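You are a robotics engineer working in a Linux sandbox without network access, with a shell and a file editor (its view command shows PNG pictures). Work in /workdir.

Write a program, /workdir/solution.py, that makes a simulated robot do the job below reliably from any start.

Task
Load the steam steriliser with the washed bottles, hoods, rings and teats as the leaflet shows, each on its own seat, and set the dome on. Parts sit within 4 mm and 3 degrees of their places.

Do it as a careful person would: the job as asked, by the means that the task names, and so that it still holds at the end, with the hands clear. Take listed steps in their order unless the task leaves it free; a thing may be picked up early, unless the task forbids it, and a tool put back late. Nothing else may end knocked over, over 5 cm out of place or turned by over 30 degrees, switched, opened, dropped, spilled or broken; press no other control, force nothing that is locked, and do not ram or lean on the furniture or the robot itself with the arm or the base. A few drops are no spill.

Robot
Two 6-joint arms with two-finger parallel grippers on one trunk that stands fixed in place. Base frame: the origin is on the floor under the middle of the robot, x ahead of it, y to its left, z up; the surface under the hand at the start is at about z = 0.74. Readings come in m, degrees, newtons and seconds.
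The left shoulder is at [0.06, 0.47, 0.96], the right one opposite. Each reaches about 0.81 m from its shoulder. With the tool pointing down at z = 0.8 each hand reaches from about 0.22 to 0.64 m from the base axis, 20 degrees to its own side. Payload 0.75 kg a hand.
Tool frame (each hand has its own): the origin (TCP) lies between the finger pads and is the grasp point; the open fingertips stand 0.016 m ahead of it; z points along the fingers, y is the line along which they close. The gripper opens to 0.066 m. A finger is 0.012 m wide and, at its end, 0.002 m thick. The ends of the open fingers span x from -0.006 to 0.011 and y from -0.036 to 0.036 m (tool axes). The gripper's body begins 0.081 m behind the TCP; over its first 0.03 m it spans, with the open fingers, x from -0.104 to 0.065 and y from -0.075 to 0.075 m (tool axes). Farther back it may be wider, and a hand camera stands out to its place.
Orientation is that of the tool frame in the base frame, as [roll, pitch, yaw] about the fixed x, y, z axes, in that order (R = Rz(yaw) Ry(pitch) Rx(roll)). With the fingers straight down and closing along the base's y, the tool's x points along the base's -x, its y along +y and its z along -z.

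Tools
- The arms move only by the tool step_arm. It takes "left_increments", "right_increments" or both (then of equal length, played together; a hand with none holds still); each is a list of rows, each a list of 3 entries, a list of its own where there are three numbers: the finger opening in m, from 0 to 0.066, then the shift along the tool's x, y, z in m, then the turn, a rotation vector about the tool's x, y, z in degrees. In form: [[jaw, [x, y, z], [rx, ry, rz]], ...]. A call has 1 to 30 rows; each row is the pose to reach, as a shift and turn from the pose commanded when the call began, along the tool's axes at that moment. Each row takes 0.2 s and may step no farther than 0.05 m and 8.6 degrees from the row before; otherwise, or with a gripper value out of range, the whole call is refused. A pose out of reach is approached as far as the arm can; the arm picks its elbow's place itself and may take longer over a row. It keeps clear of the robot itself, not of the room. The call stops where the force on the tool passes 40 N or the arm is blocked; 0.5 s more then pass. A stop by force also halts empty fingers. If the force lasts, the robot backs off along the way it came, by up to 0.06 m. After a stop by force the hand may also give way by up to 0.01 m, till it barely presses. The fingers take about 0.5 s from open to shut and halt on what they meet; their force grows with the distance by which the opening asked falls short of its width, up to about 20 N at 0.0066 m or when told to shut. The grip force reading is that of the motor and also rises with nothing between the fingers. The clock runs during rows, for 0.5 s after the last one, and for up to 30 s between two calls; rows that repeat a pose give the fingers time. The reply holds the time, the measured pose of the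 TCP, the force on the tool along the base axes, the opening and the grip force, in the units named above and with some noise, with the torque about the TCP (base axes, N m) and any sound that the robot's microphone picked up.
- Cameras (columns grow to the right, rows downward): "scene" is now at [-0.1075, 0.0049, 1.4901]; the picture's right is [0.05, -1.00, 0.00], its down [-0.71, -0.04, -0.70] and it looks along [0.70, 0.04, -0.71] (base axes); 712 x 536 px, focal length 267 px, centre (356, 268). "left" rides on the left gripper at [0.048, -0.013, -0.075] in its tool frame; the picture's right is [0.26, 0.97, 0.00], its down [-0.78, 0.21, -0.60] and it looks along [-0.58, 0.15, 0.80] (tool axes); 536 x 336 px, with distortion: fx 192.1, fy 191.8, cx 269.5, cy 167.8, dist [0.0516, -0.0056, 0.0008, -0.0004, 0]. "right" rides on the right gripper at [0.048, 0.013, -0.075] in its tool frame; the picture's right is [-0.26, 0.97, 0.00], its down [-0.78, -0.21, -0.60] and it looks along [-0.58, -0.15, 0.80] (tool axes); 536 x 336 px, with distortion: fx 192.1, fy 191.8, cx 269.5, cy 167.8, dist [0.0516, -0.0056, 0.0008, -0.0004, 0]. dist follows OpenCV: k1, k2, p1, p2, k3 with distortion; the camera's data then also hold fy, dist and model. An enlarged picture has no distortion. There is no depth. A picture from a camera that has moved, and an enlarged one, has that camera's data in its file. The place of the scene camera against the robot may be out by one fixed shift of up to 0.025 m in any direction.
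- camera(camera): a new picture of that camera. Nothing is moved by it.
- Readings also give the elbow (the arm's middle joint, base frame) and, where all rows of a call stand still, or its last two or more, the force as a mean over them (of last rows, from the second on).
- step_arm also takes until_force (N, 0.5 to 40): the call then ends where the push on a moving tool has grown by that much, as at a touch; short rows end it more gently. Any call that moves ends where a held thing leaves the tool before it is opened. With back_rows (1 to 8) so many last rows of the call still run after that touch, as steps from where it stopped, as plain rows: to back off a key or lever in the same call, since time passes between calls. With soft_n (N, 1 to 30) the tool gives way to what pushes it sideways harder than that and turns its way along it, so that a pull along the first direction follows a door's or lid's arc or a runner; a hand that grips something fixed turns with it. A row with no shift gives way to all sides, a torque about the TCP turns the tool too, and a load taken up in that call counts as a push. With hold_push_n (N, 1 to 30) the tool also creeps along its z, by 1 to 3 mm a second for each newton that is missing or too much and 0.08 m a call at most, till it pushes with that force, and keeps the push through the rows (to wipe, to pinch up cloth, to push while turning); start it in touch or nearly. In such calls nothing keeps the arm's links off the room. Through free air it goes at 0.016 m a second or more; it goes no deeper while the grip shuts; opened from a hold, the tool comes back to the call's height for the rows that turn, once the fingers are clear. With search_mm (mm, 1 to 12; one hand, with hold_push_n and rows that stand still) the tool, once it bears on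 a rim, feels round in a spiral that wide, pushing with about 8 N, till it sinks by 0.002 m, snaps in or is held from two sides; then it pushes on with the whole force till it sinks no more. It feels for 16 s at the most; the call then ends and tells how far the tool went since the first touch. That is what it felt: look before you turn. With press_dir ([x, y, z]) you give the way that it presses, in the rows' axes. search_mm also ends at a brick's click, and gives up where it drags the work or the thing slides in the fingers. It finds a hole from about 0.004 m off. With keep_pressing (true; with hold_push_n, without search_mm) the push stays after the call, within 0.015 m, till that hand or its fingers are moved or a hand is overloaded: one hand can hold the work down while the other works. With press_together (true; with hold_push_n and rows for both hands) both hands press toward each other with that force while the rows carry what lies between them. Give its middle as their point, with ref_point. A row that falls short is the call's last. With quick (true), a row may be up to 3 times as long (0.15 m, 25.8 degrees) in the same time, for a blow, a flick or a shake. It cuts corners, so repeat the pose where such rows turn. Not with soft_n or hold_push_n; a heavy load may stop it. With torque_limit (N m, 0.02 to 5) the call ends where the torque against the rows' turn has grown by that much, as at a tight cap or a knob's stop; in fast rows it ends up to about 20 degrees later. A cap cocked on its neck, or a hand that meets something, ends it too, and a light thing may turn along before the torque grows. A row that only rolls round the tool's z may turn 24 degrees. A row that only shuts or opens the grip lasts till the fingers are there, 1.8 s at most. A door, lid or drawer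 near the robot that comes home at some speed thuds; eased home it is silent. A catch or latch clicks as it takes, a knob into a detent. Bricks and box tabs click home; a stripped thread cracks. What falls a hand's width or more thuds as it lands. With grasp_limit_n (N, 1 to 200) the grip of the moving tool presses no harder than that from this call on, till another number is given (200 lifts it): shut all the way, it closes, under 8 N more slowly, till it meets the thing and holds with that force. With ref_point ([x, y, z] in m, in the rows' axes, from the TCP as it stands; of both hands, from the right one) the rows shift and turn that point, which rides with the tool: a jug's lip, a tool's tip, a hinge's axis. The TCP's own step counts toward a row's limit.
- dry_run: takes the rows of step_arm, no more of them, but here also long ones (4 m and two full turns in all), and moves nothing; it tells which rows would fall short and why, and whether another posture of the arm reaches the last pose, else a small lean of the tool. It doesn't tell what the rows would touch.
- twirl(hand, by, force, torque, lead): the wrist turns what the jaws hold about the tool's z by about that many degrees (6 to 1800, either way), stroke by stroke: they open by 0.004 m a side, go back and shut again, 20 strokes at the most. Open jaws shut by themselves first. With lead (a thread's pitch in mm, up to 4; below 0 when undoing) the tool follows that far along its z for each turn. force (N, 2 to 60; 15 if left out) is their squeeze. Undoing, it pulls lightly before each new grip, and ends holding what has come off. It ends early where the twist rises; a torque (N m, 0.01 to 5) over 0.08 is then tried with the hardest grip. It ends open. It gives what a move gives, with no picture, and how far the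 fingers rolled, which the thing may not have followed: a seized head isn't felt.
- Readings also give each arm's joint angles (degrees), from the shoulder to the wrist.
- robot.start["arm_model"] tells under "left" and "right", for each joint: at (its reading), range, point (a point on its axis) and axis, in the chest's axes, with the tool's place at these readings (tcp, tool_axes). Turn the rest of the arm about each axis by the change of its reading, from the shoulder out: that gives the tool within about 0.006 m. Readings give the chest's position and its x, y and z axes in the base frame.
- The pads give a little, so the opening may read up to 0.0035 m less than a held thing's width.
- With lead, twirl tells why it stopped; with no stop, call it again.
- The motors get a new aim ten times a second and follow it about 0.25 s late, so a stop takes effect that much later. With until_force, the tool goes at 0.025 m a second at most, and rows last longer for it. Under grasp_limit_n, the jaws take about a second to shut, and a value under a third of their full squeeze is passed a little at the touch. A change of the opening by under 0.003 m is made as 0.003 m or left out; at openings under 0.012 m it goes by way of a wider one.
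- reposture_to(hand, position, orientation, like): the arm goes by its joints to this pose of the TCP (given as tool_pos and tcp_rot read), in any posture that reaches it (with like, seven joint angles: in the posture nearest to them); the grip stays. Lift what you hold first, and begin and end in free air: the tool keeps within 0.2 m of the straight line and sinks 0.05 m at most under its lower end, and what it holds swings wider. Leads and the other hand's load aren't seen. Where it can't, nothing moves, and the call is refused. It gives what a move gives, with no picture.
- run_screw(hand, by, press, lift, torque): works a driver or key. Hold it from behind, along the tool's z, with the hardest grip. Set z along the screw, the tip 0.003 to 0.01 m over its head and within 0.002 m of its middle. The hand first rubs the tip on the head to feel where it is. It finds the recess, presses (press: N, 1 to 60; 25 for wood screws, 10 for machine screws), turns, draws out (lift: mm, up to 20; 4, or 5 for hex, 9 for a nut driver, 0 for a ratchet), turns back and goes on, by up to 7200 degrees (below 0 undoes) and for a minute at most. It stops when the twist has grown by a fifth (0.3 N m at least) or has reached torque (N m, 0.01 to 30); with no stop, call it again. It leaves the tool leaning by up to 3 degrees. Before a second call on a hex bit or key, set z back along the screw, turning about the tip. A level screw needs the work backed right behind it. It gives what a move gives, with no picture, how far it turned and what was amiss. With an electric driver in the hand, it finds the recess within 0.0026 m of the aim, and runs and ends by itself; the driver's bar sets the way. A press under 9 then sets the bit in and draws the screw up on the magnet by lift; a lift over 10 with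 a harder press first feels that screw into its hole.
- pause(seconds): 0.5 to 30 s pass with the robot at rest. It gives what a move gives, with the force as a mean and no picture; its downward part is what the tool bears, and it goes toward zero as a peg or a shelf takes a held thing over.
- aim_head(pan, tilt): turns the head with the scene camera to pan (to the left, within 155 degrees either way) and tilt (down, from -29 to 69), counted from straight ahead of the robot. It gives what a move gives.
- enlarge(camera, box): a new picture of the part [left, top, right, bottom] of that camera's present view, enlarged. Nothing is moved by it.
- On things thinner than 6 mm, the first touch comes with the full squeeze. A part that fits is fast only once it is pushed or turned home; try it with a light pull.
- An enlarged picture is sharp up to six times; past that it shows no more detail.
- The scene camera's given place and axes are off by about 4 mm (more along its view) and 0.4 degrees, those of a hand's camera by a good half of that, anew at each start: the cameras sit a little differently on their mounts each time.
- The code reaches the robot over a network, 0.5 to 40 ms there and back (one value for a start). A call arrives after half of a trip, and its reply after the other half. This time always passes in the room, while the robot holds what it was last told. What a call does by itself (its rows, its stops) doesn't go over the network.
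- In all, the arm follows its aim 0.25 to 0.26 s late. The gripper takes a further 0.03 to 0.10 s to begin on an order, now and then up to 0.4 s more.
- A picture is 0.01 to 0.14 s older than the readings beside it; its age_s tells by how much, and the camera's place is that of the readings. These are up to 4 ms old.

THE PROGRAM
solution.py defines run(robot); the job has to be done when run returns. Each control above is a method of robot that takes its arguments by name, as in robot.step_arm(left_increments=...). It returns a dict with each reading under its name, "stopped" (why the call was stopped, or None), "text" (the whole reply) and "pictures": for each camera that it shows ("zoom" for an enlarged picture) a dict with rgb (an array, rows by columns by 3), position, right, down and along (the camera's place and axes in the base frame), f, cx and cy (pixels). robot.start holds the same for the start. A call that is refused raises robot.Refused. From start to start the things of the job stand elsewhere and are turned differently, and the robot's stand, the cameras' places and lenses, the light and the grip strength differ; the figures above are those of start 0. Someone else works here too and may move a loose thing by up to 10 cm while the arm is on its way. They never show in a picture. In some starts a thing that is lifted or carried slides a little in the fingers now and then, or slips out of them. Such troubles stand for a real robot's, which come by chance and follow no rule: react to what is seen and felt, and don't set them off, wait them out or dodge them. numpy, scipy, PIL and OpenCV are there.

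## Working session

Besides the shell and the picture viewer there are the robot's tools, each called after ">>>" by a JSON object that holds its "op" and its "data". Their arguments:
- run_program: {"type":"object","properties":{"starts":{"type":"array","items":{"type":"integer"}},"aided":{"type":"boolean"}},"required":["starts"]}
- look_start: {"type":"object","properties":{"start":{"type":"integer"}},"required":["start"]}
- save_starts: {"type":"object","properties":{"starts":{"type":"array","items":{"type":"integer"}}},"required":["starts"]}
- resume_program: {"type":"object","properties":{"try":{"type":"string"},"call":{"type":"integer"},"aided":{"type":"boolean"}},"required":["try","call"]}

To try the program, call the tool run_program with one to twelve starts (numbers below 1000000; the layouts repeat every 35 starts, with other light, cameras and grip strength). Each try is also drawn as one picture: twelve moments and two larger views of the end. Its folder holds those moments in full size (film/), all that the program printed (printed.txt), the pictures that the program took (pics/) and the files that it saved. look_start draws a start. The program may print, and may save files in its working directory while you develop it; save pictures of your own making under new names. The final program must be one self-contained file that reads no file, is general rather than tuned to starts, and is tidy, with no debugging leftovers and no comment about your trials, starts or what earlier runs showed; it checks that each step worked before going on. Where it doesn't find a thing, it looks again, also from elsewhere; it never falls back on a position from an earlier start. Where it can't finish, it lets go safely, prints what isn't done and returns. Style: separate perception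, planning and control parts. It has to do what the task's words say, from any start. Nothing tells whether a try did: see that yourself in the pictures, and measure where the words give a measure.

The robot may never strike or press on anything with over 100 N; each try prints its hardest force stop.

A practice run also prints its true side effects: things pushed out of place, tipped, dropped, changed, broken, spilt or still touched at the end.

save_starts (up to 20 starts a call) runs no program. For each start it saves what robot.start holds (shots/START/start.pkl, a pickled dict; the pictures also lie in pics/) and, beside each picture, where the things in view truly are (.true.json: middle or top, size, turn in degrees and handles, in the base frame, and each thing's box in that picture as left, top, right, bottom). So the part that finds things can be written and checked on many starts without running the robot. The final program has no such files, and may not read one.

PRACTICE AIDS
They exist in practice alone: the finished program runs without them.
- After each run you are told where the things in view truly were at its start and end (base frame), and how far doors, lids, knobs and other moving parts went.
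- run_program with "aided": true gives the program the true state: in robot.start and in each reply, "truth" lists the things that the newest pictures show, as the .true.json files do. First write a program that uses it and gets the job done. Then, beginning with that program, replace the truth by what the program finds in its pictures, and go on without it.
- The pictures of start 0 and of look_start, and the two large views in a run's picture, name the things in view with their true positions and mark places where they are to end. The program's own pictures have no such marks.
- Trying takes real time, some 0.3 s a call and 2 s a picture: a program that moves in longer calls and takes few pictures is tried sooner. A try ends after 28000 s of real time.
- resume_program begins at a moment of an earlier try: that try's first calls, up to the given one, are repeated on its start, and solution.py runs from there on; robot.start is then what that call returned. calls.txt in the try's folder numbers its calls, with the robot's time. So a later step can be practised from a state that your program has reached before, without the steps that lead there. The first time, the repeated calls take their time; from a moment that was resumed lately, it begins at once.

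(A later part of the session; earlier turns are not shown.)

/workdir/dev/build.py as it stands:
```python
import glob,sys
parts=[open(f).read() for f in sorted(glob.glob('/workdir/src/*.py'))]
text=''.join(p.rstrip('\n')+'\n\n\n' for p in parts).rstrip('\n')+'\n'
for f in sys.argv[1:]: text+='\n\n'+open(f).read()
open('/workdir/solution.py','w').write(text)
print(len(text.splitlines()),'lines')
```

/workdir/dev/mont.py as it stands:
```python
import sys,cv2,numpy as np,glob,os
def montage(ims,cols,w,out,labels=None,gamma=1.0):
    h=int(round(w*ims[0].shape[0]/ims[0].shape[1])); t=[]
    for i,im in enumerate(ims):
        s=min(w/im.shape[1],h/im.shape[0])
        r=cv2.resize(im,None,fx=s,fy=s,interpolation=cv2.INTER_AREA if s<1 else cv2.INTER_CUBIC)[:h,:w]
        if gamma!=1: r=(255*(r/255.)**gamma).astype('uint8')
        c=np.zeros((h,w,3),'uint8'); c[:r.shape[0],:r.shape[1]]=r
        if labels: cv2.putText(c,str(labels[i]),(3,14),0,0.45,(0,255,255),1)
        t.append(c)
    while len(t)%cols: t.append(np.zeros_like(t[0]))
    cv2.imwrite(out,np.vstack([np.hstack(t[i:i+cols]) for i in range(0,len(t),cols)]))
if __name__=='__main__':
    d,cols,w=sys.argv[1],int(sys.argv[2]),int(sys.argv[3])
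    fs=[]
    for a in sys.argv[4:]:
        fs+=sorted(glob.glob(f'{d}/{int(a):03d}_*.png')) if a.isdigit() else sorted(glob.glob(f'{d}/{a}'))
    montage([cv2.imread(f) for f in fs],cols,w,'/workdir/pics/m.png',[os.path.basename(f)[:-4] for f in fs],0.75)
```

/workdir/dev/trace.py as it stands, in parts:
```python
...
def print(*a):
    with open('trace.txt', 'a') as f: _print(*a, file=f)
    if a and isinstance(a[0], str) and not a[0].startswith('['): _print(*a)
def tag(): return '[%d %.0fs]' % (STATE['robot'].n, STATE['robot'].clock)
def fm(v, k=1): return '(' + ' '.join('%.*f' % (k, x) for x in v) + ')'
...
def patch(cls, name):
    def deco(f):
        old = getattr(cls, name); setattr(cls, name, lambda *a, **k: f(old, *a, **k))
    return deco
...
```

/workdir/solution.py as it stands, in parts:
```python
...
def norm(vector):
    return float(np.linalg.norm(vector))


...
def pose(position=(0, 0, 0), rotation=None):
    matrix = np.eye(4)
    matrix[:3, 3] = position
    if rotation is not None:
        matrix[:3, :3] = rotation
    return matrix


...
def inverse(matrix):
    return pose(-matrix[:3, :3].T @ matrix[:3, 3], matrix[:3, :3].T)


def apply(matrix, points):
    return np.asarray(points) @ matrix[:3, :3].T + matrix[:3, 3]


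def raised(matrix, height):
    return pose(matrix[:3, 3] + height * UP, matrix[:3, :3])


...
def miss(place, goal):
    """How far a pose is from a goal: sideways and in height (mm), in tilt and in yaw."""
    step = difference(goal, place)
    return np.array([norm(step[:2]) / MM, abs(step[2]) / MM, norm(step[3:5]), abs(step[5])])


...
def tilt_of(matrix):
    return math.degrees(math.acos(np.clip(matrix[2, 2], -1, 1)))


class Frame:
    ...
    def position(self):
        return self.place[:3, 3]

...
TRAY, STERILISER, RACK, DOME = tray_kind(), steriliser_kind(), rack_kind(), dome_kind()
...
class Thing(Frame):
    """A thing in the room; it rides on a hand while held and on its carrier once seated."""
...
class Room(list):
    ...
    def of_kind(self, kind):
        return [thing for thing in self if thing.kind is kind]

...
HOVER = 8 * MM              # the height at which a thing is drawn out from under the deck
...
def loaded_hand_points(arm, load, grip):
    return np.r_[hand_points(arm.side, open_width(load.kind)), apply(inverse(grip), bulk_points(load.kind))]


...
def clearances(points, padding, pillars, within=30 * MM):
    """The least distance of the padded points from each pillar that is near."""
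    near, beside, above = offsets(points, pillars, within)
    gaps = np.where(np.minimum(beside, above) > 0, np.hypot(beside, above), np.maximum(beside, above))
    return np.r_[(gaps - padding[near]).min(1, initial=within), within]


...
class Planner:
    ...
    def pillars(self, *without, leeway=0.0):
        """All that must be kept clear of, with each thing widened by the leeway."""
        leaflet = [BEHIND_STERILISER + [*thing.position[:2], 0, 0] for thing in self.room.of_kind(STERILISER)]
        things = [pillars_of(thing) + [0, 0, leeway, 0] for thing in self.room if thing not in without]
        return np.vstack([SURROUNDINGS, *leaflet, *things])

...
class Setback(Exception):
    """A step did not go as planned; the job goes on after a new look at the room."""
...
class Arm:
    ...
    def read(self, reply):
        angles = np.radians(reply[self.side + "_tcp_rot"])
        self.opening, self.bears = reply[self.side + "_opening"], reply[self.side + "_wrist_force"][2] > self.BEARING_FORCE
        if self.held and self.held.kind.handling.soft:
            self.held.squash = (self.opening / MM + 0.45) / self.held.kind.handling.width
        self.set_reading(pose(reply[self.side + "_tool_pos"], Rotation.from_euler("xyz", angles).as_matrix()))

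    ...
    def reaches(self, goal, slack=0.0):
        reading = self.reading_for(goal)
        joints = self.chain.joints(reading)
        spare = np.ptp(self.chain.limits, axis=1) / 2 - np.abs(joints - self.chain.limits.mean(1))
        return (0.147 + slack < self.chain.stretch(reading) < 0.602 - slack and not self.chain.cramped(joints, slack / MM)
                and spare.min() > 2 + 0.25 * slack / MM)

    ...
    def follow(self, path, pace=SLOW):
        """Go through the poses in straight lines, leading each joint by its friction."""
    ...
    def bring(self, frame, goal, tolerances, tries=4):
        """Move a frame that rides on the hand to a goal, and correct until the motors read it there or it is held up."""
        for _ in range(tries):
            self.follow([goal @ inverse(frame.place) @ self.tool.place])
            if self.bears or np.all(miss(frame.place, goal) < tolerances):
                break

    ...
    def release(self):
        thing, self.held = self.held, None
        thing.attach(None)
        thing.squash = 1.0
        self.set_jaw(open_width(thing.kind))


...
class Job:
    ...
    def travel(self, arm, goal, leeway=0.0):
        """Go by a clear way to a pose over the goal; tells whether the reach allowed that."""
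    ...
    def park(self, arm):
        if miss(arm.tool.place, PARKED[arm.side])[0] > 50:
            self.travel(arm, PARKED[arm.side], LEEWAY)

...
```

```bash
cd /workdir && cat src/00_head.py src/25_things.py; cat dev/ev.sh dev/p3.py dev/s1.py
```

```text
"""Load the steam steriliser as its leaflet shows: hoods, bottles, upper rack, rings, teats, dome.

Perception fits the edges of known shapes to the pictures; planning chooses grips and routes by
reach and clearance; control makes up for the joints' friction and for the error of their readings.
Poses are 4 x 4 matrices, lengths are in m (shapes in mm) and angles in degrees.
"""
import contextlib
import functools
import itertools
import math
from collections import Counter, namedtuple

import cv2
import numpy as np
from scipy.linalg import block_diag
from scipy.spatial.transform import Rotation


# =====================================================================================
# The things of the job (mm, from each thing's foot)
# =====================================================================================

TABLE = 0.74
TRAY_FLOOR, TRAY_HALF = 4.0, 157.0
FLOOR = 60.2                    # the steriliser's floor
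FLANGE = FLOOR + 98.0           # the ledge on its post
PADS = [polar(71.43, angle)[:2] for angle in range(0, 360, 90)]
PEGS = [polar(71.43, angle)[:2] for angle in range(45, 360, 90)]
DISCS = [polar(63, angle)[:2] for angle in range(0, 360, 90)]
COLLARS = [polar(65, angle)[:2] for angle in range(45, 360, 90)]

# shape: all edges; mark: the round ones, to search by; bulk: cylinders (x, y, z0, z1, r) to keep clear of;
# radius: of its footprint; period: the turn after which it looks the same (0 if round).
Kind = namedtuple("Kind", "name shape mark bulk radius period count handling")
# width, height: where the fingers take it; squeeze: N; lift: how far it must rise to be free of its seat;
# stages: (height over the seat, sideways tolerance) at which it is lined up on the way down; soft: it gives in a grip;
# depth: how much deeper than usual it goes between the fingers; flattest: the tilt up to which the hand stays clear of it.
Handling = namedtuple("Handling", "width height squeeze lift stages soft depth flattest", defaults=[False, 0, 90])


def make_kind(name, shape, bulk, handling=None, mark=None, period=0, count=4):
    bulk = np.array(bulk, float) * MM
    return Kind(name, shape, mark or shape, bulk, bulk[:, 4].max(), period, count, handling)


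def tray_kind():
    floor = [(0, 0, 0, TRAY_FLOOR, 1.3 * TRAY_HALF)]
    lip = [(*(rot([0, 0, turn]) @ [TRAY_HALF, along, 0])[:2], 0, 11, 5)
           for turn in range(0, 360, 90) for along in range(-152, 153, 8)]
    pegs = [(112, y, 0, 34, 6) for y in range(-111, 112, 74)]
    return make_kind("tray", Shape([Block([(158.4, 0), (159.6, 11)], SLATE, 6)]), floor + lip + pegs, period=90, count=1)


def steriliser_kind():
    pad = [(0, 0), (20.38, 0), (20.38, 5.1), (17.3, 8.1), (0, 8.1)]
    peg = [(0, 0), (13.44, 0), (13.44, 7.2), (4.85, 20.5), (3.9, 50), (0, 50)]
    post = [(0, 0), (8.8, 0), (8.8, 85.7), (19.83, 96), (19.83, 98), (0, 98)]
    turned = [([(r, FLOOR + z) for r, z in profile], centre)
              for profile, centres in ((pad, PADS), (peg, PEGS), (post, [(0, 0)])) for centre in centres]
    rim = [Circle(111.97, FLOOR + 8, BRIGHT, spacing=6), Circle(107.07, FLOOR + 8, BRIGHT, (-1, 0), spacing=6)]
    features = [*rim, Block([(6, FLANGE), (6, FLOOR + 120), (3, FLOOR + 125)], GREEN, 1.5),
                *(Circle(20.5 + 10.61 * i, FLOOR, LINE, spacing=6) for i in range(8)),
                *(Lathe(profile, GREEN, centre) for profile, centre in turned)]
    opaque = [*solid([(107.07, FLOOR), (107.07, FLOOR + 8)], hollow=True), *solid([(6, FLANGE), (6, 180)]),
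              *solid([(110, 0), (110, FLOOR - 1)]), *(row for profile, centre in turned for row in solid(profile, centre))]
    bulk = [(0, 0, 0, FLOOR + 8, 116), (0, 0, FLOOR, 185, 8.8), (0, 0, FLOOR, FLANGE, 20),
            *((*centre, FLOOR, FLOOR + 50, 5) for centre in PEGS), *((*centre, FLOOR, FLOOR + 15, 12) for centre in PEGS)]
    mark = Shape([Circle(107.07, FLOOR + 8, WHITE, (-1, 0)), rim[0], Lathe(turned[-1][0], GREEN)])
    return make_kind("steriliser", Shape(features, opaque), bulk, mark=mark, period=90, count=1)


def rack_kind():
    plate = [(0, 0), (90, 0), (90, 4), (0, 4)]
    disc = [(0, 4), (17.9, 4), (17.9, 9), (15.1, 12), (0, 12)]
    collar = [(13, 4), (15.93, 4), (15.93, 9.6), (12, 9.6), (12, 4), (13, 4)]
    features = [Lathe(plate, GREEN, spacing=5), Block([(11.9, 4), (11.9, 45)], DARK), Block([(6.7, 45), (6.7, 45.01)], DARK),
                *(Lathe(disc, WHITE, centre) for centre in DISCS), *(Lathe(collar, WHITE, centre) for centre in COLLARS)]
    opaque = [*solid(plate), *solid([(12, 4), (12, 44)]), *(row for centre in DISCS for row in solid(disc, centre))]
    bulk = [(0, 0, 0, 4, 90), (0, 0, 4, 45, 14), *((*centre, 4, 12, 18) for centre in DISCS),
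            *((*centre, 4, 9.7, 16) for centre in COLLARS)]
    handling = Handling(23.8, 32, 200, 29, [(34, 1.2), (12, 1.0), (2, 2.0)], flattest=56)
    return make_kind("rack", Shape(features, opaque), bulk, handling, Shape(features[:1]), period=90, count=1)


def dome_kind():
    band = [(104, 0), (105.8, 0), (105.8, 14), (102.8, 14), (102.8, 0), (104, 0)]
    knob = [(0, 160), (13.65, 160), (16.7, 184), (15, 187), (0, 187)]
    shape = Shape([Lathe(band, GREEN, spacing=6), Lathe(knob, GREEN, spacing=2)], solid(knob))
    stages = [(160, 3.0), (110, 2.0), (96, 1.2), (52, 1.5), (12, 1.5), (2, 2.5)]
    bulk = [(0, 0, 0, 160, 106), (0, 0, 160, 187, 16.9)]
    return make_kind("dome", shape, bulk, Handling(32, 175, 200, 152, stages, depth=5, flattest=56), count=1)


def hood_kind():
    features = [Circle(24.7, 0, PURPLE, (1, -1), face=(1, 0)), Circle(24.7, 8.8, PURPLE, (-1, 1), face=(1, 0)),
                Circle(24.7, 8.8, LILAC, (1, 1), spacing=6, face=(-1, 0.01)),
                Circle(22.1, 8.8, LILAC, (-1, 0), spacing=6, face=(-1, 0.01))]
    shape = Shape(features, clear=solid([(24.7, 0), (23.5, 30), (14, 47)]))
    return make_kind("hood", shape, [(0, 0, 0, 36, 25), (0, 0, 36, 47, 20)], Handling(49, 22, 10, 9, [(11, 1.5), (1.5, 2.3)]),
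                     Shape(features[:2]))


def bottle_kind():
    features = [Circle(radius, height, PURPLE, (0, way), face=(1, 0))
                for radius, height, way in ((25.7, 21.9, -1), (26.55, 32.5, 1), (26.55, 82.9, -1), (26.55, 87.7, 1))]
    shape = Shape(features, clear=solid([(17.5, 0), (17.5, 14), (26.5, 27), (26.5, 92)]))
    return make_kind("bottle", shape, [(0, 0, 0, 20, 19), (0, 0, 20, 92, 26.5)],
                     Handling(53, 76, 12, 54, [(58, 3.0), (16, 1.5), (2, 2.0)]))


def ring_kind():
    profile = [(0, 0), (23.25, 0), (23.25, 11), (21.3, 11), (21.3, 19.5), (20.45, 20.4), (0, 20.4)]
    shape = Shape([Lathe(profile, PURPLE), Circle(13.67, 20.4, BRIGHT, (-1, 0))], solid(profile))
    return make_kind("ring", shape, [(0, 0, 0, 20.4, 23.25)], Handling(46.5, 10, 12, 9, [(11, 1.5), (1.5, 2.3)]))


def teat_kind():
    profile = [(0, 3.65), (18.25, 3.65), (18.25, 6.3), (12.2, 6.3), (12.2, 18.4), (11.5, 20), (4.9, 27.5), (4.95, 34.3),
               (5.73, 37.7), (3.7, 41.3), (0, 42)]
    bulk = [(0, 0, 0, 6.3, 18.25), (0, 0, 6.3, 23, 12.2), (0, 0, 23, 42, 6)]
    return make_kind("teat", Shape([Lathe(profile, AMBER, spacing=2)], solid(profile)), bulk,
                     Handling(24.4, 16, 8, 5, [(6, 0.9), (1, 1.6)], soft=True))


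TRAY, STERILISER, RACK, DOME = tray_kind(), steriliser_kind(), rack_kind(), dome_kind()
HOOD, BOTTLE, RING, TEAT = hood_kind(), bottle_kind(), ring_kind(), teat_kind()

# The leaflet's steps: what is placed, what carries its seats, where these lie, and the height of its foot.
LEAFLET = [
    (HOOD, STERILISER, PADS, FLOOR),
    (BOTTLE, STERILISER, PEGS, FLOOR),
    (RACK, STERILISER, [(0, 0)], FLANGE),
    (RING, RACK, DISCS, 4.0),
    (TEAT, RACK, COLLARS, 6.0),
    (DOME, STERILISER, [(0, 0)], FLOOR),
]
SEATED = np.array([3.2, 2.5, 3.0, 2.5])     # the most that a thing may miss its seat by, as `miss` tells it


class Thing(Frame):
    """A thing in the room; it rides on a hand while held and on its carrier once seated."""

    def __init__(self, kind, local, parent=None, shape=None):
        super().__init__(local, parent)
        self.kind, self.shape = kind, shape or kind.shape

    def sits_on(self, seat):
        off = inverse(seat) @ self.place
        turn = abs(wrap(bearing(off[:3, 0]), self.kind.period)) if self.kind.period else 0.0
        return bool(np.all([norm(off[:2, 3]) / MM, abs(off[2, 3]) / MM, tilt_of(off), turn] < SEATED))


class Room(list):
    """The things whose places are known."""

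    def of_kind(self, kind):
        return [thing for thing in self if thing.kind is kind]

    def ground(self, position):
        """The point of the table, or of the tray's floor, under a position."""
        on_tray = any(np.abs(apply(inverse(tray.place), position)[:2]).max() < TRAY_HALF * MM for tray in self.of_kind(TRAY))
        return np.array([*position[:2], TABLE + on_tray * TRAY_FLOOR * MM])

    def is_taken(self, position, radius):
        return any(norm(position[:2] - thing.position[:2]) < 0.8 * (radius + thing.kind.radius)
                   for thing in self if thing.kind is not TRAY)

    def seats(self, kind):
        """The poses in which things of this kind are to end, each with its carrier."""
        return [(carrier.place @ pose(np.array([*spot, height]) * MM), carrier)
                for placed, carrying, spots, height in LEAFLET if placed is kind
                for carrier in self.of_kind(carrying) for spot in spots]

    def is_seated(self, thing):
        return any(thing.sits_on(seat) for seat, _ in self.seats(thing.kind))

    def riders(self, carrier):
        return [thing for thing in self if thing.parent is carrier]

    def stack(self, carrier):
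        """The carrier and all that moves along with it."""
        return [carrier, *(thing for rider in self.riders(carrier) for thing in self.stack(rider))]

    def relabel(self, thing, place):
        """Describe a thing by another pose in which it looks the same; what rides on it stays where it is."""
        places = {rider: rider.place for rider in self.riders(thing)}
        thing.parent, thing.local = None, place
        for rider in places:
            rider.local = inverse(place) @ places[rider]

    def is_covered(self, thing):
        """Whether the thing is seated under the rack or the dome."""
        steps = [kind for kind, *_ in LEAFLET]
        return self.is_seated(thing) and any(self.is_seated(cover) for kind in (RACK, DOME) for cover in self.of_kind(kind)
                                             if steps.index(kind) > steps.index(thing.kind))

    def is_loose(self, thing):
        return thing.kind.handling is not None and not self.is_seated(thing)

    def loose(self, kind):
        return list(filter(self.is_loose, self.of_kind(kind)))

    def free_seats(self, kind):
        return [(seat, carrier) for seat, carrier in self.seats(kind)
                if not any(thing.sits_on(seat) for thing in self.of_kind(kind))]

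    def undone(self):
        """For each step of the leaflet that is not finished: the kind and how many of it are not seated."""
        counts = [(kind, kind.count - sum(map(self.is_seated, self.of_kind(kind)))) for kind, *_ in LEAFLET]
        return [(kind, count) for kind, count in counts if count]

    def settle(self, thing):
        """Let a thing that was seen on a seat, or upright on the ground, rest level there; a seated one rides along."""
        thing.attach(None)
        yaw = bearing(thing.place[:3, 0])
        ground = upright([*thing.position[:2], TABLE] if thing.kind is TRAY else self.ground(thing.position), yaw)
        for seat, carrier in [(ground, None), *self.seats(thing.kind)]:
            if thing.sits_on(seat):
                thing.local = upright([*thing.position[:2], seat[2, 3]], yaw)
                thing.attach(carrier)
for d in runs/$1_start*; do echo "== $d"; grep -E "SETBACK|SLID|REPLANNED|LOWER|NOTE|END|Traceback|ASKEW" $d/trace.txt | cut -c1-${2:-170}; done
# offline plan on a synthetic room with the steriliser at x,y
exec(open('/workdir/dev/common.py').read())
class R: pass
R.start=pickle.load(open('/workdir/shots/21/start.pkl','rb'))
def make_room(sx,sy,dome=(0.11,-0.365)):
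    room=Room()
    def add(k,dx,dy,z=0): room.append(Thing(k,upright([sx+dx,sy+dy,TABLE+z])))
    add(STERILISER,0,0); add(TRAY,0.005,0.305); add(DOME,*dome); add(RACK,-0.08,-0.235)
    for k,dx in ((RING,-0.039),(TEAT,-0.107),(BOTTLE,0.117),(HOOD,0.035)):
        for dy in (0.194,0.268,0.342,0.416): add(k,dx,dy,0.004)
    return room
def plan(sx,sy,verbose=True):
    room=make_room(sx,sy); arms=[Arm(R,s) for s in SIDES]; P=Planner(arms,room); out=[]
    while room.undone():
        kind=room.undone()[0][0]; t0=time.time(); seat=P.next_seat(kind)[0]
        m=P.next_move(room.loose(kind),seat)
        if m is None:
            out.append(kind.name[:2].upper()+'!')
            if verbose: print('NONE',kind.name,seat[:2,3])
            t=room.loose(kind)[0]; t.local=seat; room.settle(t); continue
        hand=hand_points(m.arm.side,open_width(kind))
        cl=[clearances(apply(p@m.grip,hand),np.zeros(len(hand)),P.pillars(m.thing)).min()*1000 for p in (m.start,m.goal)]
        out.append('%s%s%.0f'%(kind.name[:2],m.arm.side[0].upper(),180-tilt_of(m.grip)))
        if verbose: print('  ',kind.name,m.arm.side,'cost %.2f tilt %.0f'%(m.cost,180-tilt_of(m.grip)),'yaws %.0f %.0f'%(bearing(m.start[:3,0]),bearing(m.goal[:3,0])),'clear',np.round(cl,1),'stretch %.3f %.3f'%tuple(m.arm.chain.stretch(p@m.grip) for p in (m.start,m.goal)),'t %.1f'%(time.time()-t0), m.start[:2,3], m.goal[:2,3])
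        m.thing.local=m.goal; room.settle(m.thing)
    print(sx,sy,' '.join(out),flush=True)
if __name__=='__main__' and len(sys.argv)>1:
    for a in sys.argv[1:]: plan(*map(float,a.split(',')),verbose=len(sys.argv)==2)
exec(open('/workdir/dev/common.py').read())
run,log,start=load_run(sys.argv[1]); n=int(sys.argv[2]); P=pic_files(run,log)
snap=[e[3] for e in log if e[0]=='state' and e[1]==n][0]
things,tools,pic=restore(snap,P[n]); side=P[n][0][3]['camera']
for t in things:
    if t.kind.handling and norm(t.position-tools[side].position)<.25:
        o=Outline(pic,t,things)
        if len(o): print(t.kind.name,t.position,len(o),np.mean(o.match(4)[1]>.4).round(2))
cv2.imwrite('pics/m1.png',draw(pic,things,things,2))
```

```bash
cd /workdir && cat src/40_seeing.py; grep -n "SETBACK\|PICK" runs/037_start57/trace.txt | head -40
```

```text
# =====================================================================================
# Perception: what the cameras tell about the room and the hands
# =====================================================================================

WORKSPACE = (0.15, -0.52, 0.80, 0.72)       # x0, y0, x1, y1 of the table top that is searched
ENLARGEMENT = 4
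GAZES = [(0, 50), (15, 42), (-15, 42)]      # pans and tilts of the head that are tried if the steriliser is not seen


def turns_of(kind):
    """The turns from which fits must start to find a thing that is turned anyhow."""
    return range(-kind.period // 2, max(kind.period // 2, 1), 15)


def standing_doubt(thing, shift):
    """How a thing at rest may be off."""
    askew = tilt_of(thing.place) > 2
    return doubt(shift, 2 if askew else 0.8, 3 * askew, 0.7 * shift if thing.kind.period else 0)


def grip_doubt(thing, slide):
    """How a held thing may be off, in the tool's axes: it slides and turns most readily between the pads."""
    sideways, twist = (0.7 + 0.1 * slide) * MM, 0.8 + 0.4 * slide
    twists = about(PAD - thing.local[:3, 3], np.diag([slide * MM, sideways, slide * MM, twist, 1.5 * slide, twist]))
    return block_diag(twists, 0.03) if thing.kind.handling.soft else twists


class Eyes:
    """Keeps the room, and the hands' calibrations, in step with the pictures."""

    def __init__(self, robot, arms, room):
        self.robot, self.arms, self.room = robot, arms, room
        self.overview = robot.start["pictures"]["scene"]
        self.scene_camera = Frame(camera_pose(self.overview))
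        self.levelled = False
        self.gazes, self.dice = itertools.cycle(GAZES), np.random.default_rng(0)
        self.strays, self.rechecked = set(), set()
        for arm in arms:
            self.see_mount(arm, Picture(robot.start["pictures"][arm.side], arm.camera))

    @staticmethod
    def see_mount(arm, picture):
        """Find how a camera sits on its hand, from the first picture that shows both fingertips clearly."""
        if not arm.mount_known and arm.held is None:
            fingers = Thing(None, np.eye(4), arm.tool, fingertip_shape(arm.opening))
            unknowns = np.kron(np.eye(2), arm.camera.local[:3, :3]) @ doubt(1.3, 2.6, 0.15, 0.15)
            fit = locate(arm.camera, unknowns, [picture], [fingers], [])
            if support(fit) > 0.85:
                arm.camera.local, arm.mount_known = fit.local, True

    def turn_head(self):
        correction = self.scene_camera.local @ inverse(camera_pose(self.overview))
        pan, tilt = next(self.gazes)
        self.robot.aim_head(pan=pan, tilt=tilt)
        self.overview = self.robot.camera(camera="scene")["pictures"]["scene"]
        self.scene_camera.local = correction @ camera_pose(self.overview)

    def scene_picture(self, points):
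        """Enlarged scene pictures round the points, joined into one, with the arms left out."""
        whole = Picture(self.overview, self.scene_camera)
        pixels = np.clip(whole.project(apply(inverse(self.scene_camera.place), points)), 0, whole.size)
        tile = whole.size // ENLARGEMENT
        counts = np.clip(np.ceil(np.ptp(pixels, axis=0) / tile), 1, ENLARGEMENT).astype(int)
        corner = np.clip((pixels.min(0) + pixels.max(0) - counts * tile) / 2, 0, whole.size - counts * tile).astype(int)
        tiles = [[self.robot.enlarge(camera="scene", box=[int(edge) for edge in (*start, *(start + tile))])["pictures"]["zoom"]
                  for start in (corner + tile * [column, row] for column in range(counts[0]))] for row in range(counts[1])]
        joined = np.vstack([np.hstack([data["rgb"] for data in row]) for row in tiles])
        picture = Picture({**tiles[0][0], "rgb": joined}, self.scene_camera)
        ball = 45 * MM * np.r_[np.eye(3), -np.eye(3)]
        for arm in self.arms:
            for prism in hand_prisms(arm.side, arm.opening):
                picture.cover(apply(arm.tool.place, prism.reshape(-1, 3)))
            joints = arm.chain.links(arm.joints)[[1, 2, 4], :3, 3]
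            for one, other in zip(joints, joints[1:]):
                picture.cover(np.r_[one + ball, other + ball])
        return picture

    def close_up(self, thing):
        return self.scene_picture([apply(thing.place, thing.shape.middle)])

    def hand_picture(self, arm):
        data = self.robot.camera(camera=arm.side)["pictures"][arm.side]
        picture = Picture(data, arm.camera)
        self.see_mount(arm, picture)
        for prism in finger_prisms(arm.opening):
            picture.cover(apply(arm.tool.place, prism.reshape(-1, 3)))
        return picture

    def orient(self, arm, picture, landmarks):
        """Find where the hand truly is from things whose places are known; tells whether that worked."""
        unknowns = arm.calibration.doubt(arm.joints)
        starts = [None, *self.dice.normal(size=(12 if arm.calibration.lost else 0, 6))]
        fit = max((locate(arm.tool, unknowns, [picture], landmarks, self.room, start) for start in starts),
                  key=lambda fit: support(fit) - 0.005 * norm(fit.change) ** 2)
        trusted = support(fit) > 0.45 and sum(fit.found.values()) >= 25 and norm(fit.change) < 7
        if trusted:
            arm.calibration.learn(arm.joints, fit)
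            arm.set_reading(arm.reading)
        return trusted

    def note_strays(self, arm, picture):
        """Note the loose things near a hand that its picture should show and does not; each counts once."""
        for thing in filter(self.room.is_loose, set(self.room) - self.rechecked - {arm.held}):
            if norm(thing.position - arm.tool.position) < 0.25:
                outline = Outline(picture, thing, self.room)
                if len(outline) >= 20 and np.mean(outline.match(4)[1] > 0.4) < 0.2:
                    self.strays.add(thing)

    def look(self, arm, unsure=None):
        """Take a hand picture and orient the hand by all that stands still, but for one thing."""
        picture = self.hand_picture(arm)
        if self.orient(arm, picture, [thing for thing in self.room if thing not in (unsure, arm.held)]):
            self.note_strays(arm, picture)
        return picture

    def fit(self, thing, unknowns, *pictures):
        """Fit a thing, as one body with what is seen to ride on it."""
        riders = [rider for rider in self.room.riders(thing) if rider.kind.count > 1 and not self.room.is_covered(rider)]
        return locate(thing, unknowns, pictures, [thing, *riders], self.room)

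    def refit(self, thing, picture, unknowns):
        """Correct a thing's place from a picture; tells whether it was seen."""
        fit = self.fit(thing, unknowns, picture)
        seen = support(fit) > 0.4 and norm(fit.change) < 5
        if seen:
            thing.local = fit.local
        return seen

    def see_in_hand(self, arm, picture):
        """Correct the place of a held thing: near where it was gripped, unless the picture clearly shows that it slid."""
        thing = arm.held
        thing.local = arm.grip
        firm, slid = (self.fit(thing, grip_doubt(thing, slide), picture) for slide in (0.7, 6))
        fit = slid if support(slid) > support(firm) + 0.15 or norm(firm.change) > 3.5 else firm
        seen = support(fit) > 0.4
        if seen:
            thing.local = fit.local
        if thing.kind is DOME:      # its rim hangs too far below the hand's own camera
            seen = self.refit(thing, self.close_up(thing), about(PAD - thing.local[:3, 3], doubt(0.3, 0.3, 2, 2)))
        if fit is slid or thing.kind is DOME:
            arm.grip = thing.local
        return seen

    def see_at_rest(self, thing, *pictures):
        """The fit of a thing that rests on something: level, unless the pictures clearly show it askew."""
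        yaw = 2 if thing.kind.period else 0
        wide = doubt(4, 4, 6, yaw) if thing.kind.handling else doubt(4, yaw=yaw)
        level, askew = (self.fit(thing, unknowns, *pictures) for unknowns in (doubt(1.5, 0.7, 0.5, yaw), wide))
        leaning = miss(askew.local, thing.local)[2] > 4 * askew.spread[3:5].max()
        return askew if support(askew) > support(level) + (0.05 if leaning else 0.17) else level

    def confirm(self, thing, picture):
        """Follow a shift of a thing; False where the picture has a free view of its place and does not show it."""
        fit = self.see_at_rest(thing, picture)
        if support(fit) > 0.6 and fit.expected[thing] >= 30:
            thing.local = fit.local
            self.room.settle(thing)
        return fit.expected[thing] < 20 or support(fit) > (0.25 if self.room.is_seated(thing) else 0.45)

    def missing(self, kind):
        return kind.count - len(self.room.of_kind(kind))

    def try_places(self, thing, picture, places, unknowns):
        """Move a thing to that one of the places where it fits the picture best; tells how well it fits."""
        fits = []
        for thing.local in places:
            fits.append(locate(thing, unknowns, [picture], self.room.stack(thing), self.room))
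        best = max(fits, key=support)
        thing.local = best.local
        return support(best)

    def catch_up(self, carrier, picture):
        """If a carrier has gone, move it, with all that rides on it, to where the picture shows it best."""
        home = carrier.local
        if self.try_places(carrier, picture, [home], doubt(1.5, yaw=2)) < 0.65:
            spots = [home, *(place for _, place in scan(picture, carrier.kind, WORKSPACE, TABLE)[:4])]
            places = [upright(spot[:3, 3], bearing(home[:3, 0]) + turn) for spot in spots for turn in turns_of(carrier.kind)]
            self.try_places(carrier, picture, [home, *places], doubt(3, yaw=5))

    def take_in(self, kind, picture, places, unknowns, least=0.55):
        """Add a thing if it fits the picture well at one of the places."""
        thing = Thing(kind, None)
        if self.try_places(thing, picture, places, unknowns) > least:
            self.room.append(thing)
            self.room.settle(thing)

    def find(self, kind, picture):
        """Add the missing things of a kind that the picture shows upright, on free ground or on their seats."""
        unknowns = doubt(3, 0 if self.levelled else 12, 0, 5 if kind.period else 0)
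        peaks = scan(picture, kind, WORKSPACE, TABLE + 2 * MM) if self.missing(kind) else []
        for _, place in peaks[:4 * self.missing(kind) + 8]:
            spot = self.room.ground(place[:3, 3])
            if self.missing(kind) and not self.room.is_taken(spot, kind.radius):
                self.take_in(kind, picture, [upright(spot, yaw) for yaw in turns_of(kind)], unknowns)
        for seat, _ in self.room.free_seats(kind):
            if self.missing(kind):
                self.take_in(kind, picture, [seat], unknowns / 2)

    def find_tray(self, picture):
        peaks = [peak for yaw in range(-40, 41, 8) for peak in scan(picture, TRAY, WORKSPACE, TABLE, rot([0, 0, yaw]), 4)]
        if peaks:
            self.take_in(TRAY, picture, [max(peaks, key=lambda peak: peak[0])[1]], doubt(8, yaw=4), 0.35)

    def level_scene_camera(self, steriliser, picture):
        """Move the scene camera's frame so that the steriliser stands upright on the table."""
        self.refit(steriliser, picture, doubt(12, 12, 0.5, 2))
        standing = upright([*steriliser.position[:2], TABLE], bearing(steriliser.place[:3, 0]))
        self.scene_camera.local = standing @ inverse(steriliser.place) @ self.scene_camera.local
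        steriliser.local, self.levelled = standing, True

    def survey(self):
        """Look over the whole table: forget the things that have gone, and find those that are missing."""
        x0, y0, x1, y1 = WORKSPACE
        picture = self.scene_picture([(x, y, z) for x in (x0, x1) for y in (y0, y1) for z in (TABLE, TABLE + 0.1)])
        self.strays, self.rechecked = set(), self.rechecked | self.strays
        for steriliser in self.room.of_kind(STERILISER):
            self.catch_up(steriliser, picture)
        held = [arm.held for arm in self.arms]
        for thing in [thing for thing in self.room if thing not in held]:
            if not (self.room.is_covered(thing) or self.confirm(thing, picture)):
                self.room.remove(thing)
        self.find(STERILISER, picture)
        if self.missing(STERILISER):
            self.turn_head()
            raise Setback("the steriliser is not to be seen")
        if not self.levelled:
            self.level_scene_camera(self.room[0], picture)
        if self.missing(TRAY):
            self.find_tray(picture)
        for kind in (DOME, RACK, RING, TEAT, BOTTLE, HOOD):
            self.find(kind, picture)
8:[12 26s] PICK hood left tilt 10 yaws -40 70 (0.408 0.510 0.744) -> (0.370 0.021 0.800)
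16:[18 40s] SETBACK a loose thing is not seen where it was, and may be in the way
20:[27 45s] PICK hood left tilt 10 yaws 45 70 (0.415 0.288 0.744) -> (0.370 0.021 0.800)
56:[58 93s] PICK hood left tilt 20 yaws 45 -160 (0.413 0.362 0.744) -> (0.442 0.092 0.800)
61:[62 104s] SETBACK a loose thing is not seen where it was, and may be in the way
65:[71 109s] PICK hood left tilt 20 yaws 45 -160 (0.413 0.362 0.744) -> (0.442 0.093 0.800)
98:[99 156s] PICK hood left tilt 30 yaws 35 -0 (0.410 0.436 0.744) -> (0.299 0.093 0.800)
131:[130 203s] PICK hood left tilt 37 yaws -25 -90 (0.435 0.496 0.744) -> (0.371 0.164 0.800)
166:[166 249s] PICK bottle left tilt 10 yaws -60 -30 (0.497 0.290 0.744) -> (0.421 0.042 0.800)
205:[201 295s] PICK bottle left tilt 20 yaws -40 -5 (0.490 0.513 0.744) -> (0.320 0.043 0.800)
241:[231 338s] PICK bottle left tilt 20 yaws -45 -85 (0.493 0.439 0.744) -> (0.421 0.143 0.800)
277:[262 380s] PICK bottle left tilt 20 yaws -20 -45 (0.495 0.364 0.744) -> (0.320 0.144 0.800)
316:[301 423s] PICK rack left tilt 30 yaws -90 -90 (0.289 -0.142 0.740) -> (0.371 0.093 0.898)
354:[340 470s] PICK ring left tilt 0 yaws -45 -35 (0.336 0.433 0.744) -> (0.370 0.030 0.902)
390:[370 512s] PICK ring left tilt 0 yaws -45 -55 (0.338 0.359 0.744) -> (0.433 0.093 0.902)
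423:[398 550s] PICK ring left tilt 10 yaws -120 -55 (0.341 0.285 0.744) -> (0.307 0.094 0.902)
456:[424 585s] PICK ring left tilt 0 yaws 60 35 (0.333 0.507 0.744) -> (0.370 0.156 0.902)
491:[459 626s] PICK teat left tilt 0 yaws 5 45 (0.268 0.431 0.744) -> (0.416 0.047 0.904)
527:[492 671s] PICK teat left tilt 0 yaws -20 -45 (0.270 0.357 0.744) -> (0.324 0.047 0.904)
561:[521 711s] PICK teat left tilt 0 yaws -25 -45 (0.273 0.283 0.744) -> (0.416 0.139 0.904)
597:[551 748s] PICK teat left tilt 0 yaws 20 -130 (0.265 0.505 0.744) -> (0.325 0.139 0.904)
639:[595 811s] PICK dome right tilt 50 yaws 45 60 (0.479 -0.273 0.740) -> (0.370 0.093 0.800)
```

```bash
cd /workdir && sed -n 1,22p runs/037_start57/trace.txt | cut -c1-260; sed -n 56,66p runs/037_start57/trace.txt | cut -c1-260; python3 dev/s1.py 037_start57 62; cat dev/common.py | head -40
```

```text
[1 4s]   travel l True sigma 21.8 left (3.0 2.3 1.8 0.7 0.2 0.0)
[2 10s]   travel r True sigma 21.6 left (3.0 -0.2 3.2 -1.4 -0.2 -0.4)
[10 10s]   refit steriliser  scene True sup 0.84 n 926 chi 0.4 (0.4 -0.1 -0.3 -0.1 -0.1 -0.0) sd (0.3 0.1 0.3 0.0 0.1 0.1)
[10 10s] SURVEY 20 
[11 26s]   travel l True sigma 26.5 left (-2.4 1.7 -51.2 -0.7 0.6 0.3)
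[12 26s] LOCK (0.81 0.81 0.82 0.82 0.81 0.81 0.81 0.82 0.82 0.82 0.82 0.82 0.82)
[12 26s]   orient l True sup 0.82 n 1511 chi 1.6 (-8.4 -7.1 0.6 -1.8 2.3 3.2) sd (0.2 0.2 0.2 0.0 0.1 0.0)
[12 26s] PICK hood left tilt 10 yaws -40 70 (0.408 0.510 0.744) -> (0.370 0.021 0.800)
[13 36s]   travel l True sigma 10.4 left (0.1 5.2 -63.6 0.6 0.1 0.8)
[14 36s]   orient l True sup 0.84 n 669 chi 0.9 (1.7 0.5 -0.9 -0.3 -0.3 0.2) sd (0.3 0.2 0.2 0.1 0.1 0.0)
[15 38s]   travel l True sigma 2.2 left (-1.4 0.7 -31.2 0.0 0.3 0.3)
[16 38s]   orient l True sup 0.83 n 534 chi 0.6 (-0.1 0.3 0.1 0.1 0.0 0.0) sd (0.2 0.1 0.2 0.1 0.1 0.1)
[16 38s]   refit hood   True sup 0.68 n 30 chi 0.0 (-0.0 0.0 -0.0 0.0 0.0 0.0) sd (0.4 0.4 0.8)
[17 40s]   travel l True sigma 2.2 left (-1.0 0.0 -44.6 0.3 0.1 -0.9)
[18 40s]   orient l True sup 0.87 n 360 chi 0.6 (-0.2 0.1 0.2 0.0 -0.0 -0.1) sd (0.2 0.2 0.1 0.1 0.1 0.1)
[18 40s] SETBACK a loose thing is not seen where it was, and may be in the way
Setback: a loose thing is not seen where it was, and may be in the way.
[19 45s]   travel l True sigma 4.7 left (0.0 -2.1 1.9 0.1 0.2 -0.4)
[27 45s] SURVEY 20 ste 0.85/0.84 0.0|tra 0.90/0.89 0.4|dom 0.96/0.96 0.1|rac 0.80/0.80 0.0|rin 0.92/0.93 0.0|rin 0.92/0.93 0.0|rin 0.93/0.93 0.0|rin 0.91/0.91 0.0|tea 0.74/0.74 0.1|tea 0.75/0.75 0.0|tea 0.70/0.70 0.0|tea 0.76/0.76 0.1|bot 0.85/0.86 0.2|bot 0.8
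[27 45s] PICK hood left tilt 10 yaws 45 70 (0.415 0.288 0.744) -> (0.370 0.021 0.800)
[28 58s]   travel l True sigma 3.8 left (-2.8 0.7 -129.0 -0.2 0.8 -0.1)
[29 58s]   orient l True sup 0.81 n 971 chi 0.6 (-0.4 0.3 -0.3 -0.3 0.1 0.1) sd (0.4 0.3 0.3 0.1 0.1 0.0)
[58 93s] PICK hood left tilt 20 yaws 45 -160 (0.413 0.362 0.744) -> (0.442 0.092 0.800)
[59 102s]   travel l True sigma 1.7 left (3.2 2.9 -46.3 0.5 -0.3 -0.3)
[60 102s]   orient l True sup 0.84 n 752 chi 0.3 (-0.2 0.0 -0.0 -0.1 0.1 -0.0) sd (0.2 0.1 0.1 0.1 0.1 0.0)
[61 104s]   travel l True sigma 0.9 left (0.7 0.5 -23.8 0.1 0.1 0.1)
[62 104s]   orient l True sup 0.84 n 683 chi 0.9 (0.0 -0.2 0.0 -0.1 0.1 0.0) sd (0.1 0.1 0.1 0.1 0.1 0.0)
[62 104s] SETBACK a loose thing is not seen where it was, and may be in the way
Setback: a loose thing is not seen where it was, and may be in the way.
[63 109s]   travel l True sigma 2.7 left (1.6 0.3 6.6 1.0 -1.1 0.1)
[71 109s] SURVEY 20 ste 0.84/0.84 0.0|tra 0.92/0.85 0.1|dom 0.97/0.96 0.0|rac 0.80/0.80 0.0|rin 0.92/0.92 0.0|rin 0.93/0.93 0.0|rin 0.93/0.93 0.0|rin 0.90/0.90 0.0|tea 0.75/0.75 0.0|tea 0.76/0.76 0.0|tea 0.70/0.70 0.0|tea 0.73/0.74 0.0|bot 0.86/0.86 0.1|bot 0.
[71 109s] PICK hood left tilt 20 yaws 45 -160 (0.413 0.362 0.744) -> (0.442 0.093 0.800)
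[72 120s]   travel l True sigma 0.6 left (-1.0 2.2 -53.0 0.1 0.6 0.3)
ring [0.3386 0.3592 0.744 ] 98 0.98
ring [0.3337 0.5073 0.744 ] 17 0.88
ring [0.3361 0.4332 0.744 ] 68 0.99
ring [0.341  0.2852 0.744 ] 10 1.0
teat [0.2681 0.431  0.744 ] 97 0.94
teat [0.2656 0.505  0.744 ] 96 0.91
teat [0.2706 0.3571 0.744 ] 61 0.89
bottle [0.4899 0.5126 0.744 ] 80 0.91
bottle [0.4925 0.4385 0.744 ] 103 0.89
bottle [0.4949 0.3644 0.744 ] 47 0.87
bottle [0.4971 0.2904 0.744 ] 40 1.0
hood [0.4102 0.4359 0.744 ] 72 0.72
hood [0.4125 0.3618 0.744 ] 72 0.65
hood [0.435  0.4961 0.744 ] 34 0.15
import pickle,glob,json,sys,os,time
for _f in sorted(glob.glob('/workdir/src/*.py')): exec(open(_f).read())
exec(open('/workdir/dev/hooks.py').read().split('# ---- patches')[0])
sys.path.insert(0,'/workdir/dev')
from mont import montage
def load_run(run):
    run=glob.glob(f'/workdir/runs/{run}')[0]
    log,start=pickle.load(open(run+'/log.pkl','rb'))
    return run,log,start
def pic_data(run,entry):
    (c,d),=entry[4]['pictures'].items()
    f=glob.glob(f'{run}/pics/{entry[1]+1:03d}_{c}.*g')[0]
    return {**d,'rgb':cv2.imread(f)[:,:,::-1].copy()}
def mosaic(run,entries):
    ds=[pic_data(run,e) for e in entries]
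    cols=sum(d['cy']==ds[0]['cy'] for d in ds)
    return {**ds[0],'rgb':np.vstack([np.hstack([d['rgb'] for d in ds[i:i+cols]]) for i in range(0,len(ds),cols)])}
KINDS={k.name:k for k in (TRAY,STERILISER,RACK,DOME,HOOD,BOTTLE,RING,TEAT)}
def truth_things(truth):
    out=[]
    for t in truth:
        k=[k for n,k in KINDS.items() if n in t['name']][-1] if 'dome' not in t['name'] else DOME
        out.append(Thing(k,upright([*t['centre'][:2],TABLE+(k.count>1)*.004],t['yaw']+90 if k.period else 0)))
    return out
def ba(make,G,free,views,its=(5,3,2,2),spread_=None):
    """make(G)->list of shapes (one per thing in each view); views: (picture, things, frame, unknowns)"""
    for reach in its:
        H=np.eye(len(free))*.05; g=np.zeros(len(free)); keep=[]; st=[]
        base=make(G); alts=[make({**G,k:G[k]+1e-4}) for k in free]
        for pic,things,shown,frame,U in views:
            for t in things:
                if t.kind.name in base: t.shape=base[t.kind.name]
            A=np.eye(U.shape[1]); B=np.zeros((U.shape[1],len(free))); bp=np.zeros(U.shape[1]); home=frame.local
            for t in shown:
                o=Outline(pic,t,things)
                if len(o)<5: continue
                off,sure=o.match(reach); eye=inverse(o.place())[:3,3]; Jp=[]
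                for u in U.T:
                    frame.local=twisted(home,u*1e-4); Jp.append(np.sum((o.project()-o.pixels)*o.normals,1)/1e-4)
                frame.local=home; Jp=np.array(Jp).T; Jg=np.zeros((len(o),len(free)))
```

View /workdir/pics/m1.png

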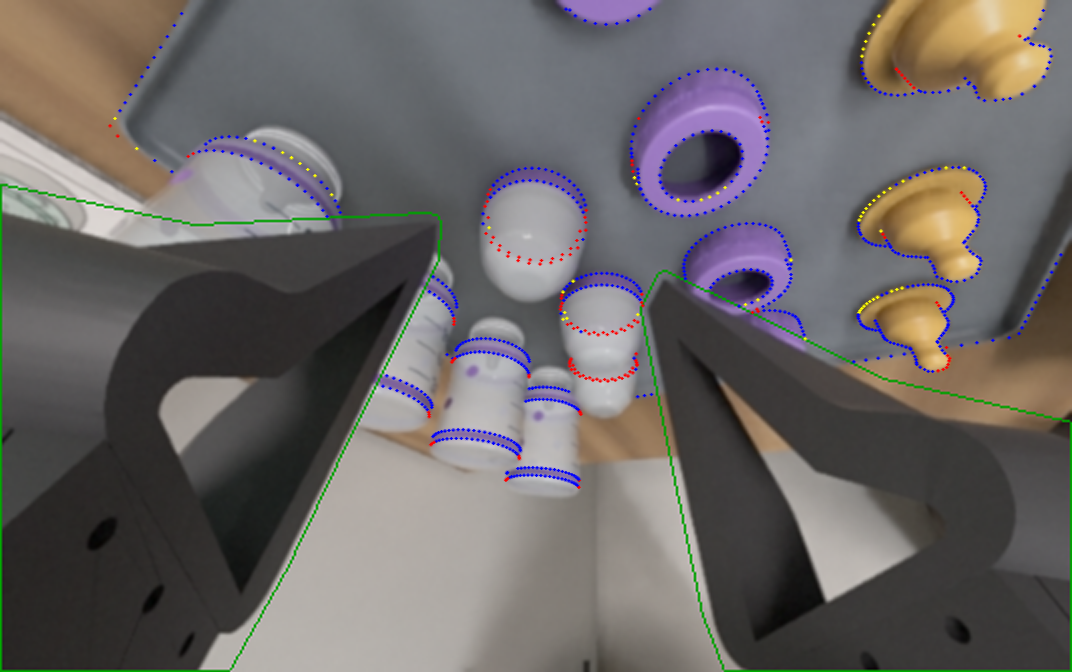

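```bash
cd /workdir && python3 - <<'E'
import pickle,numpy as np
np.set_printoptions(precision=4,suppress=True)
log,start=pickle.load(open('runs/037_start57/log.pkl','rb'))
for e in log:
    if e[0]=='state' and e[2]=='survey' and e[1]<140:
        print(e[1],[ (t[1][:2,3]).round(4).tolist() for t in e[3]['things'] if t[0]=='hood'])
E
grep -n "SURVEY" runs/037_start57/trace.txt | cut -c1-30,380-700 | head -4; ls runs/037_start57 | head -20
```

```text
10 [[0.4078, 0.51], [0.4102, 0.4359], [0.4126, 0.3618], [0.415, 0.2878]]
27 [[0.4102, 0.4359], [0.4125, 0.3618], [0.4149, 0.2878], [0.435, 0.4961]]
71 [[0.4101, 0.4358], [0.4126, 0.3618], [0.3701, 0.022], [0.435, 0.496]]
4:[10 10s] SURVEY 20 
19:[27 45s] SURVEY 20 ste 0.85.85 0.1
64:[71 109s] SURVEY 20 ste 0.8 0.1
165:[166 249s] SURVEY 20 ste 0/0.86 0.3
calls.txt
film
film.png
log.pkl
pics
printed.txt
s010.jpg
s027.jpg
s071.jpg
s166.jpg
s301.jpg
s340.jpg
s459.jpg
s589.jpg
s666.jpg
solution.py
trace.txt
v010.jpg
v016.jpg
v031.jpg
```

```bash
cd /workdir && cat > dev/shove.py <<'E'
# ---- development: the robot itself sets the rack down partly under its deck, and one put-back of each kind is forced
SHOVE = [1]
BACKS = {'hood': 1, 'bottle': 1, 'rack': 1, 'ring': 1, 'teat': 1, 'dome': 1}
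@patch(Job, 'lift')
def _(old, self, arm):
    thing = arm.held
    if thing.kind is RACK and SHOVE:
        SHOVE.pop(); start = arm.tool.place; pillars = self.planner.pillars(thing)[2:]
        body = loaded_hand_points(arm, thing, inverse(thing.local)); best = []
        edge = self.room.of_kind(STERILISER)[0].position[0] - 0.135
        for x in np.arange(max(edge, 0.235), 0.3, 0.005):
            for y in np.arange(-0.2, 0, 0.01):
                d = np.r_[[x, y] - thing.position[:2], 0]; p = pose(d) @ raised(start, HOVER)
                if norm(d) < 0.11 and arm.reaches(p, 0.002) and clearances(apply(p, body), np.zeros(len(body)), pillars).min() > 0.004 and clearances(apply(p, body), np.zeros(len(body)), self.planner.pillars(thing)[1:2]).min() > -0.06:
                    best.append((x + 0.3 * abs(y), d))
        if best:
            d = min(best, key=lambda b: b[0])[1]
            print(tag(), 'NOTE SHOVE', thing.position, '->', thing.position + d)
            arm.follow([raised(start, HOVER), pose(d) @ raised(start, HOVER)]); arm.bring(arm.tool, pose(d) @ raised(start, 0.001), [2, 1.5, 2, 2], tries=2)
            arm.release(); thing.local = pose(-d) @ thing.local; self.room.append(Thing(RACK, pose(d) @ thing.local)); self.travel(arm, arm.tool.place); self.park(arm); self.room.pop()
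            raise Setback('moved for practice')
    r = old(self, arm)
    if thing.kind is RACK: print(tag(), 'NOTE lifted at', thing.position, 'tilt %.1f' % tilt_of(thing.place))
    return r
@patch(Job, 'lower')
def _(old, self, arm, goal):
    name = arm.held.kind.name
    if BACKS[name]:
        BACKS[name] -= 1
        raise Setback('put back for practice')
    return old(self, arm, goal)
@patch(Job, 'put_back')
def _(old, self, arm):
    thing, home = arm.held, arm.taken_from
    r = old(self, arm); print(tag(), 'NOTE put back', thing.kind.name, fm(miss(thing.place, home)), home[:3, 3])
    return r
E
python3 dev/build.py dev/hooks.py dev/trace.py dev/shove.py && python3 -c "import ast;ast.parse(open('solution.py').read())"
```

```text
1994 lines
```

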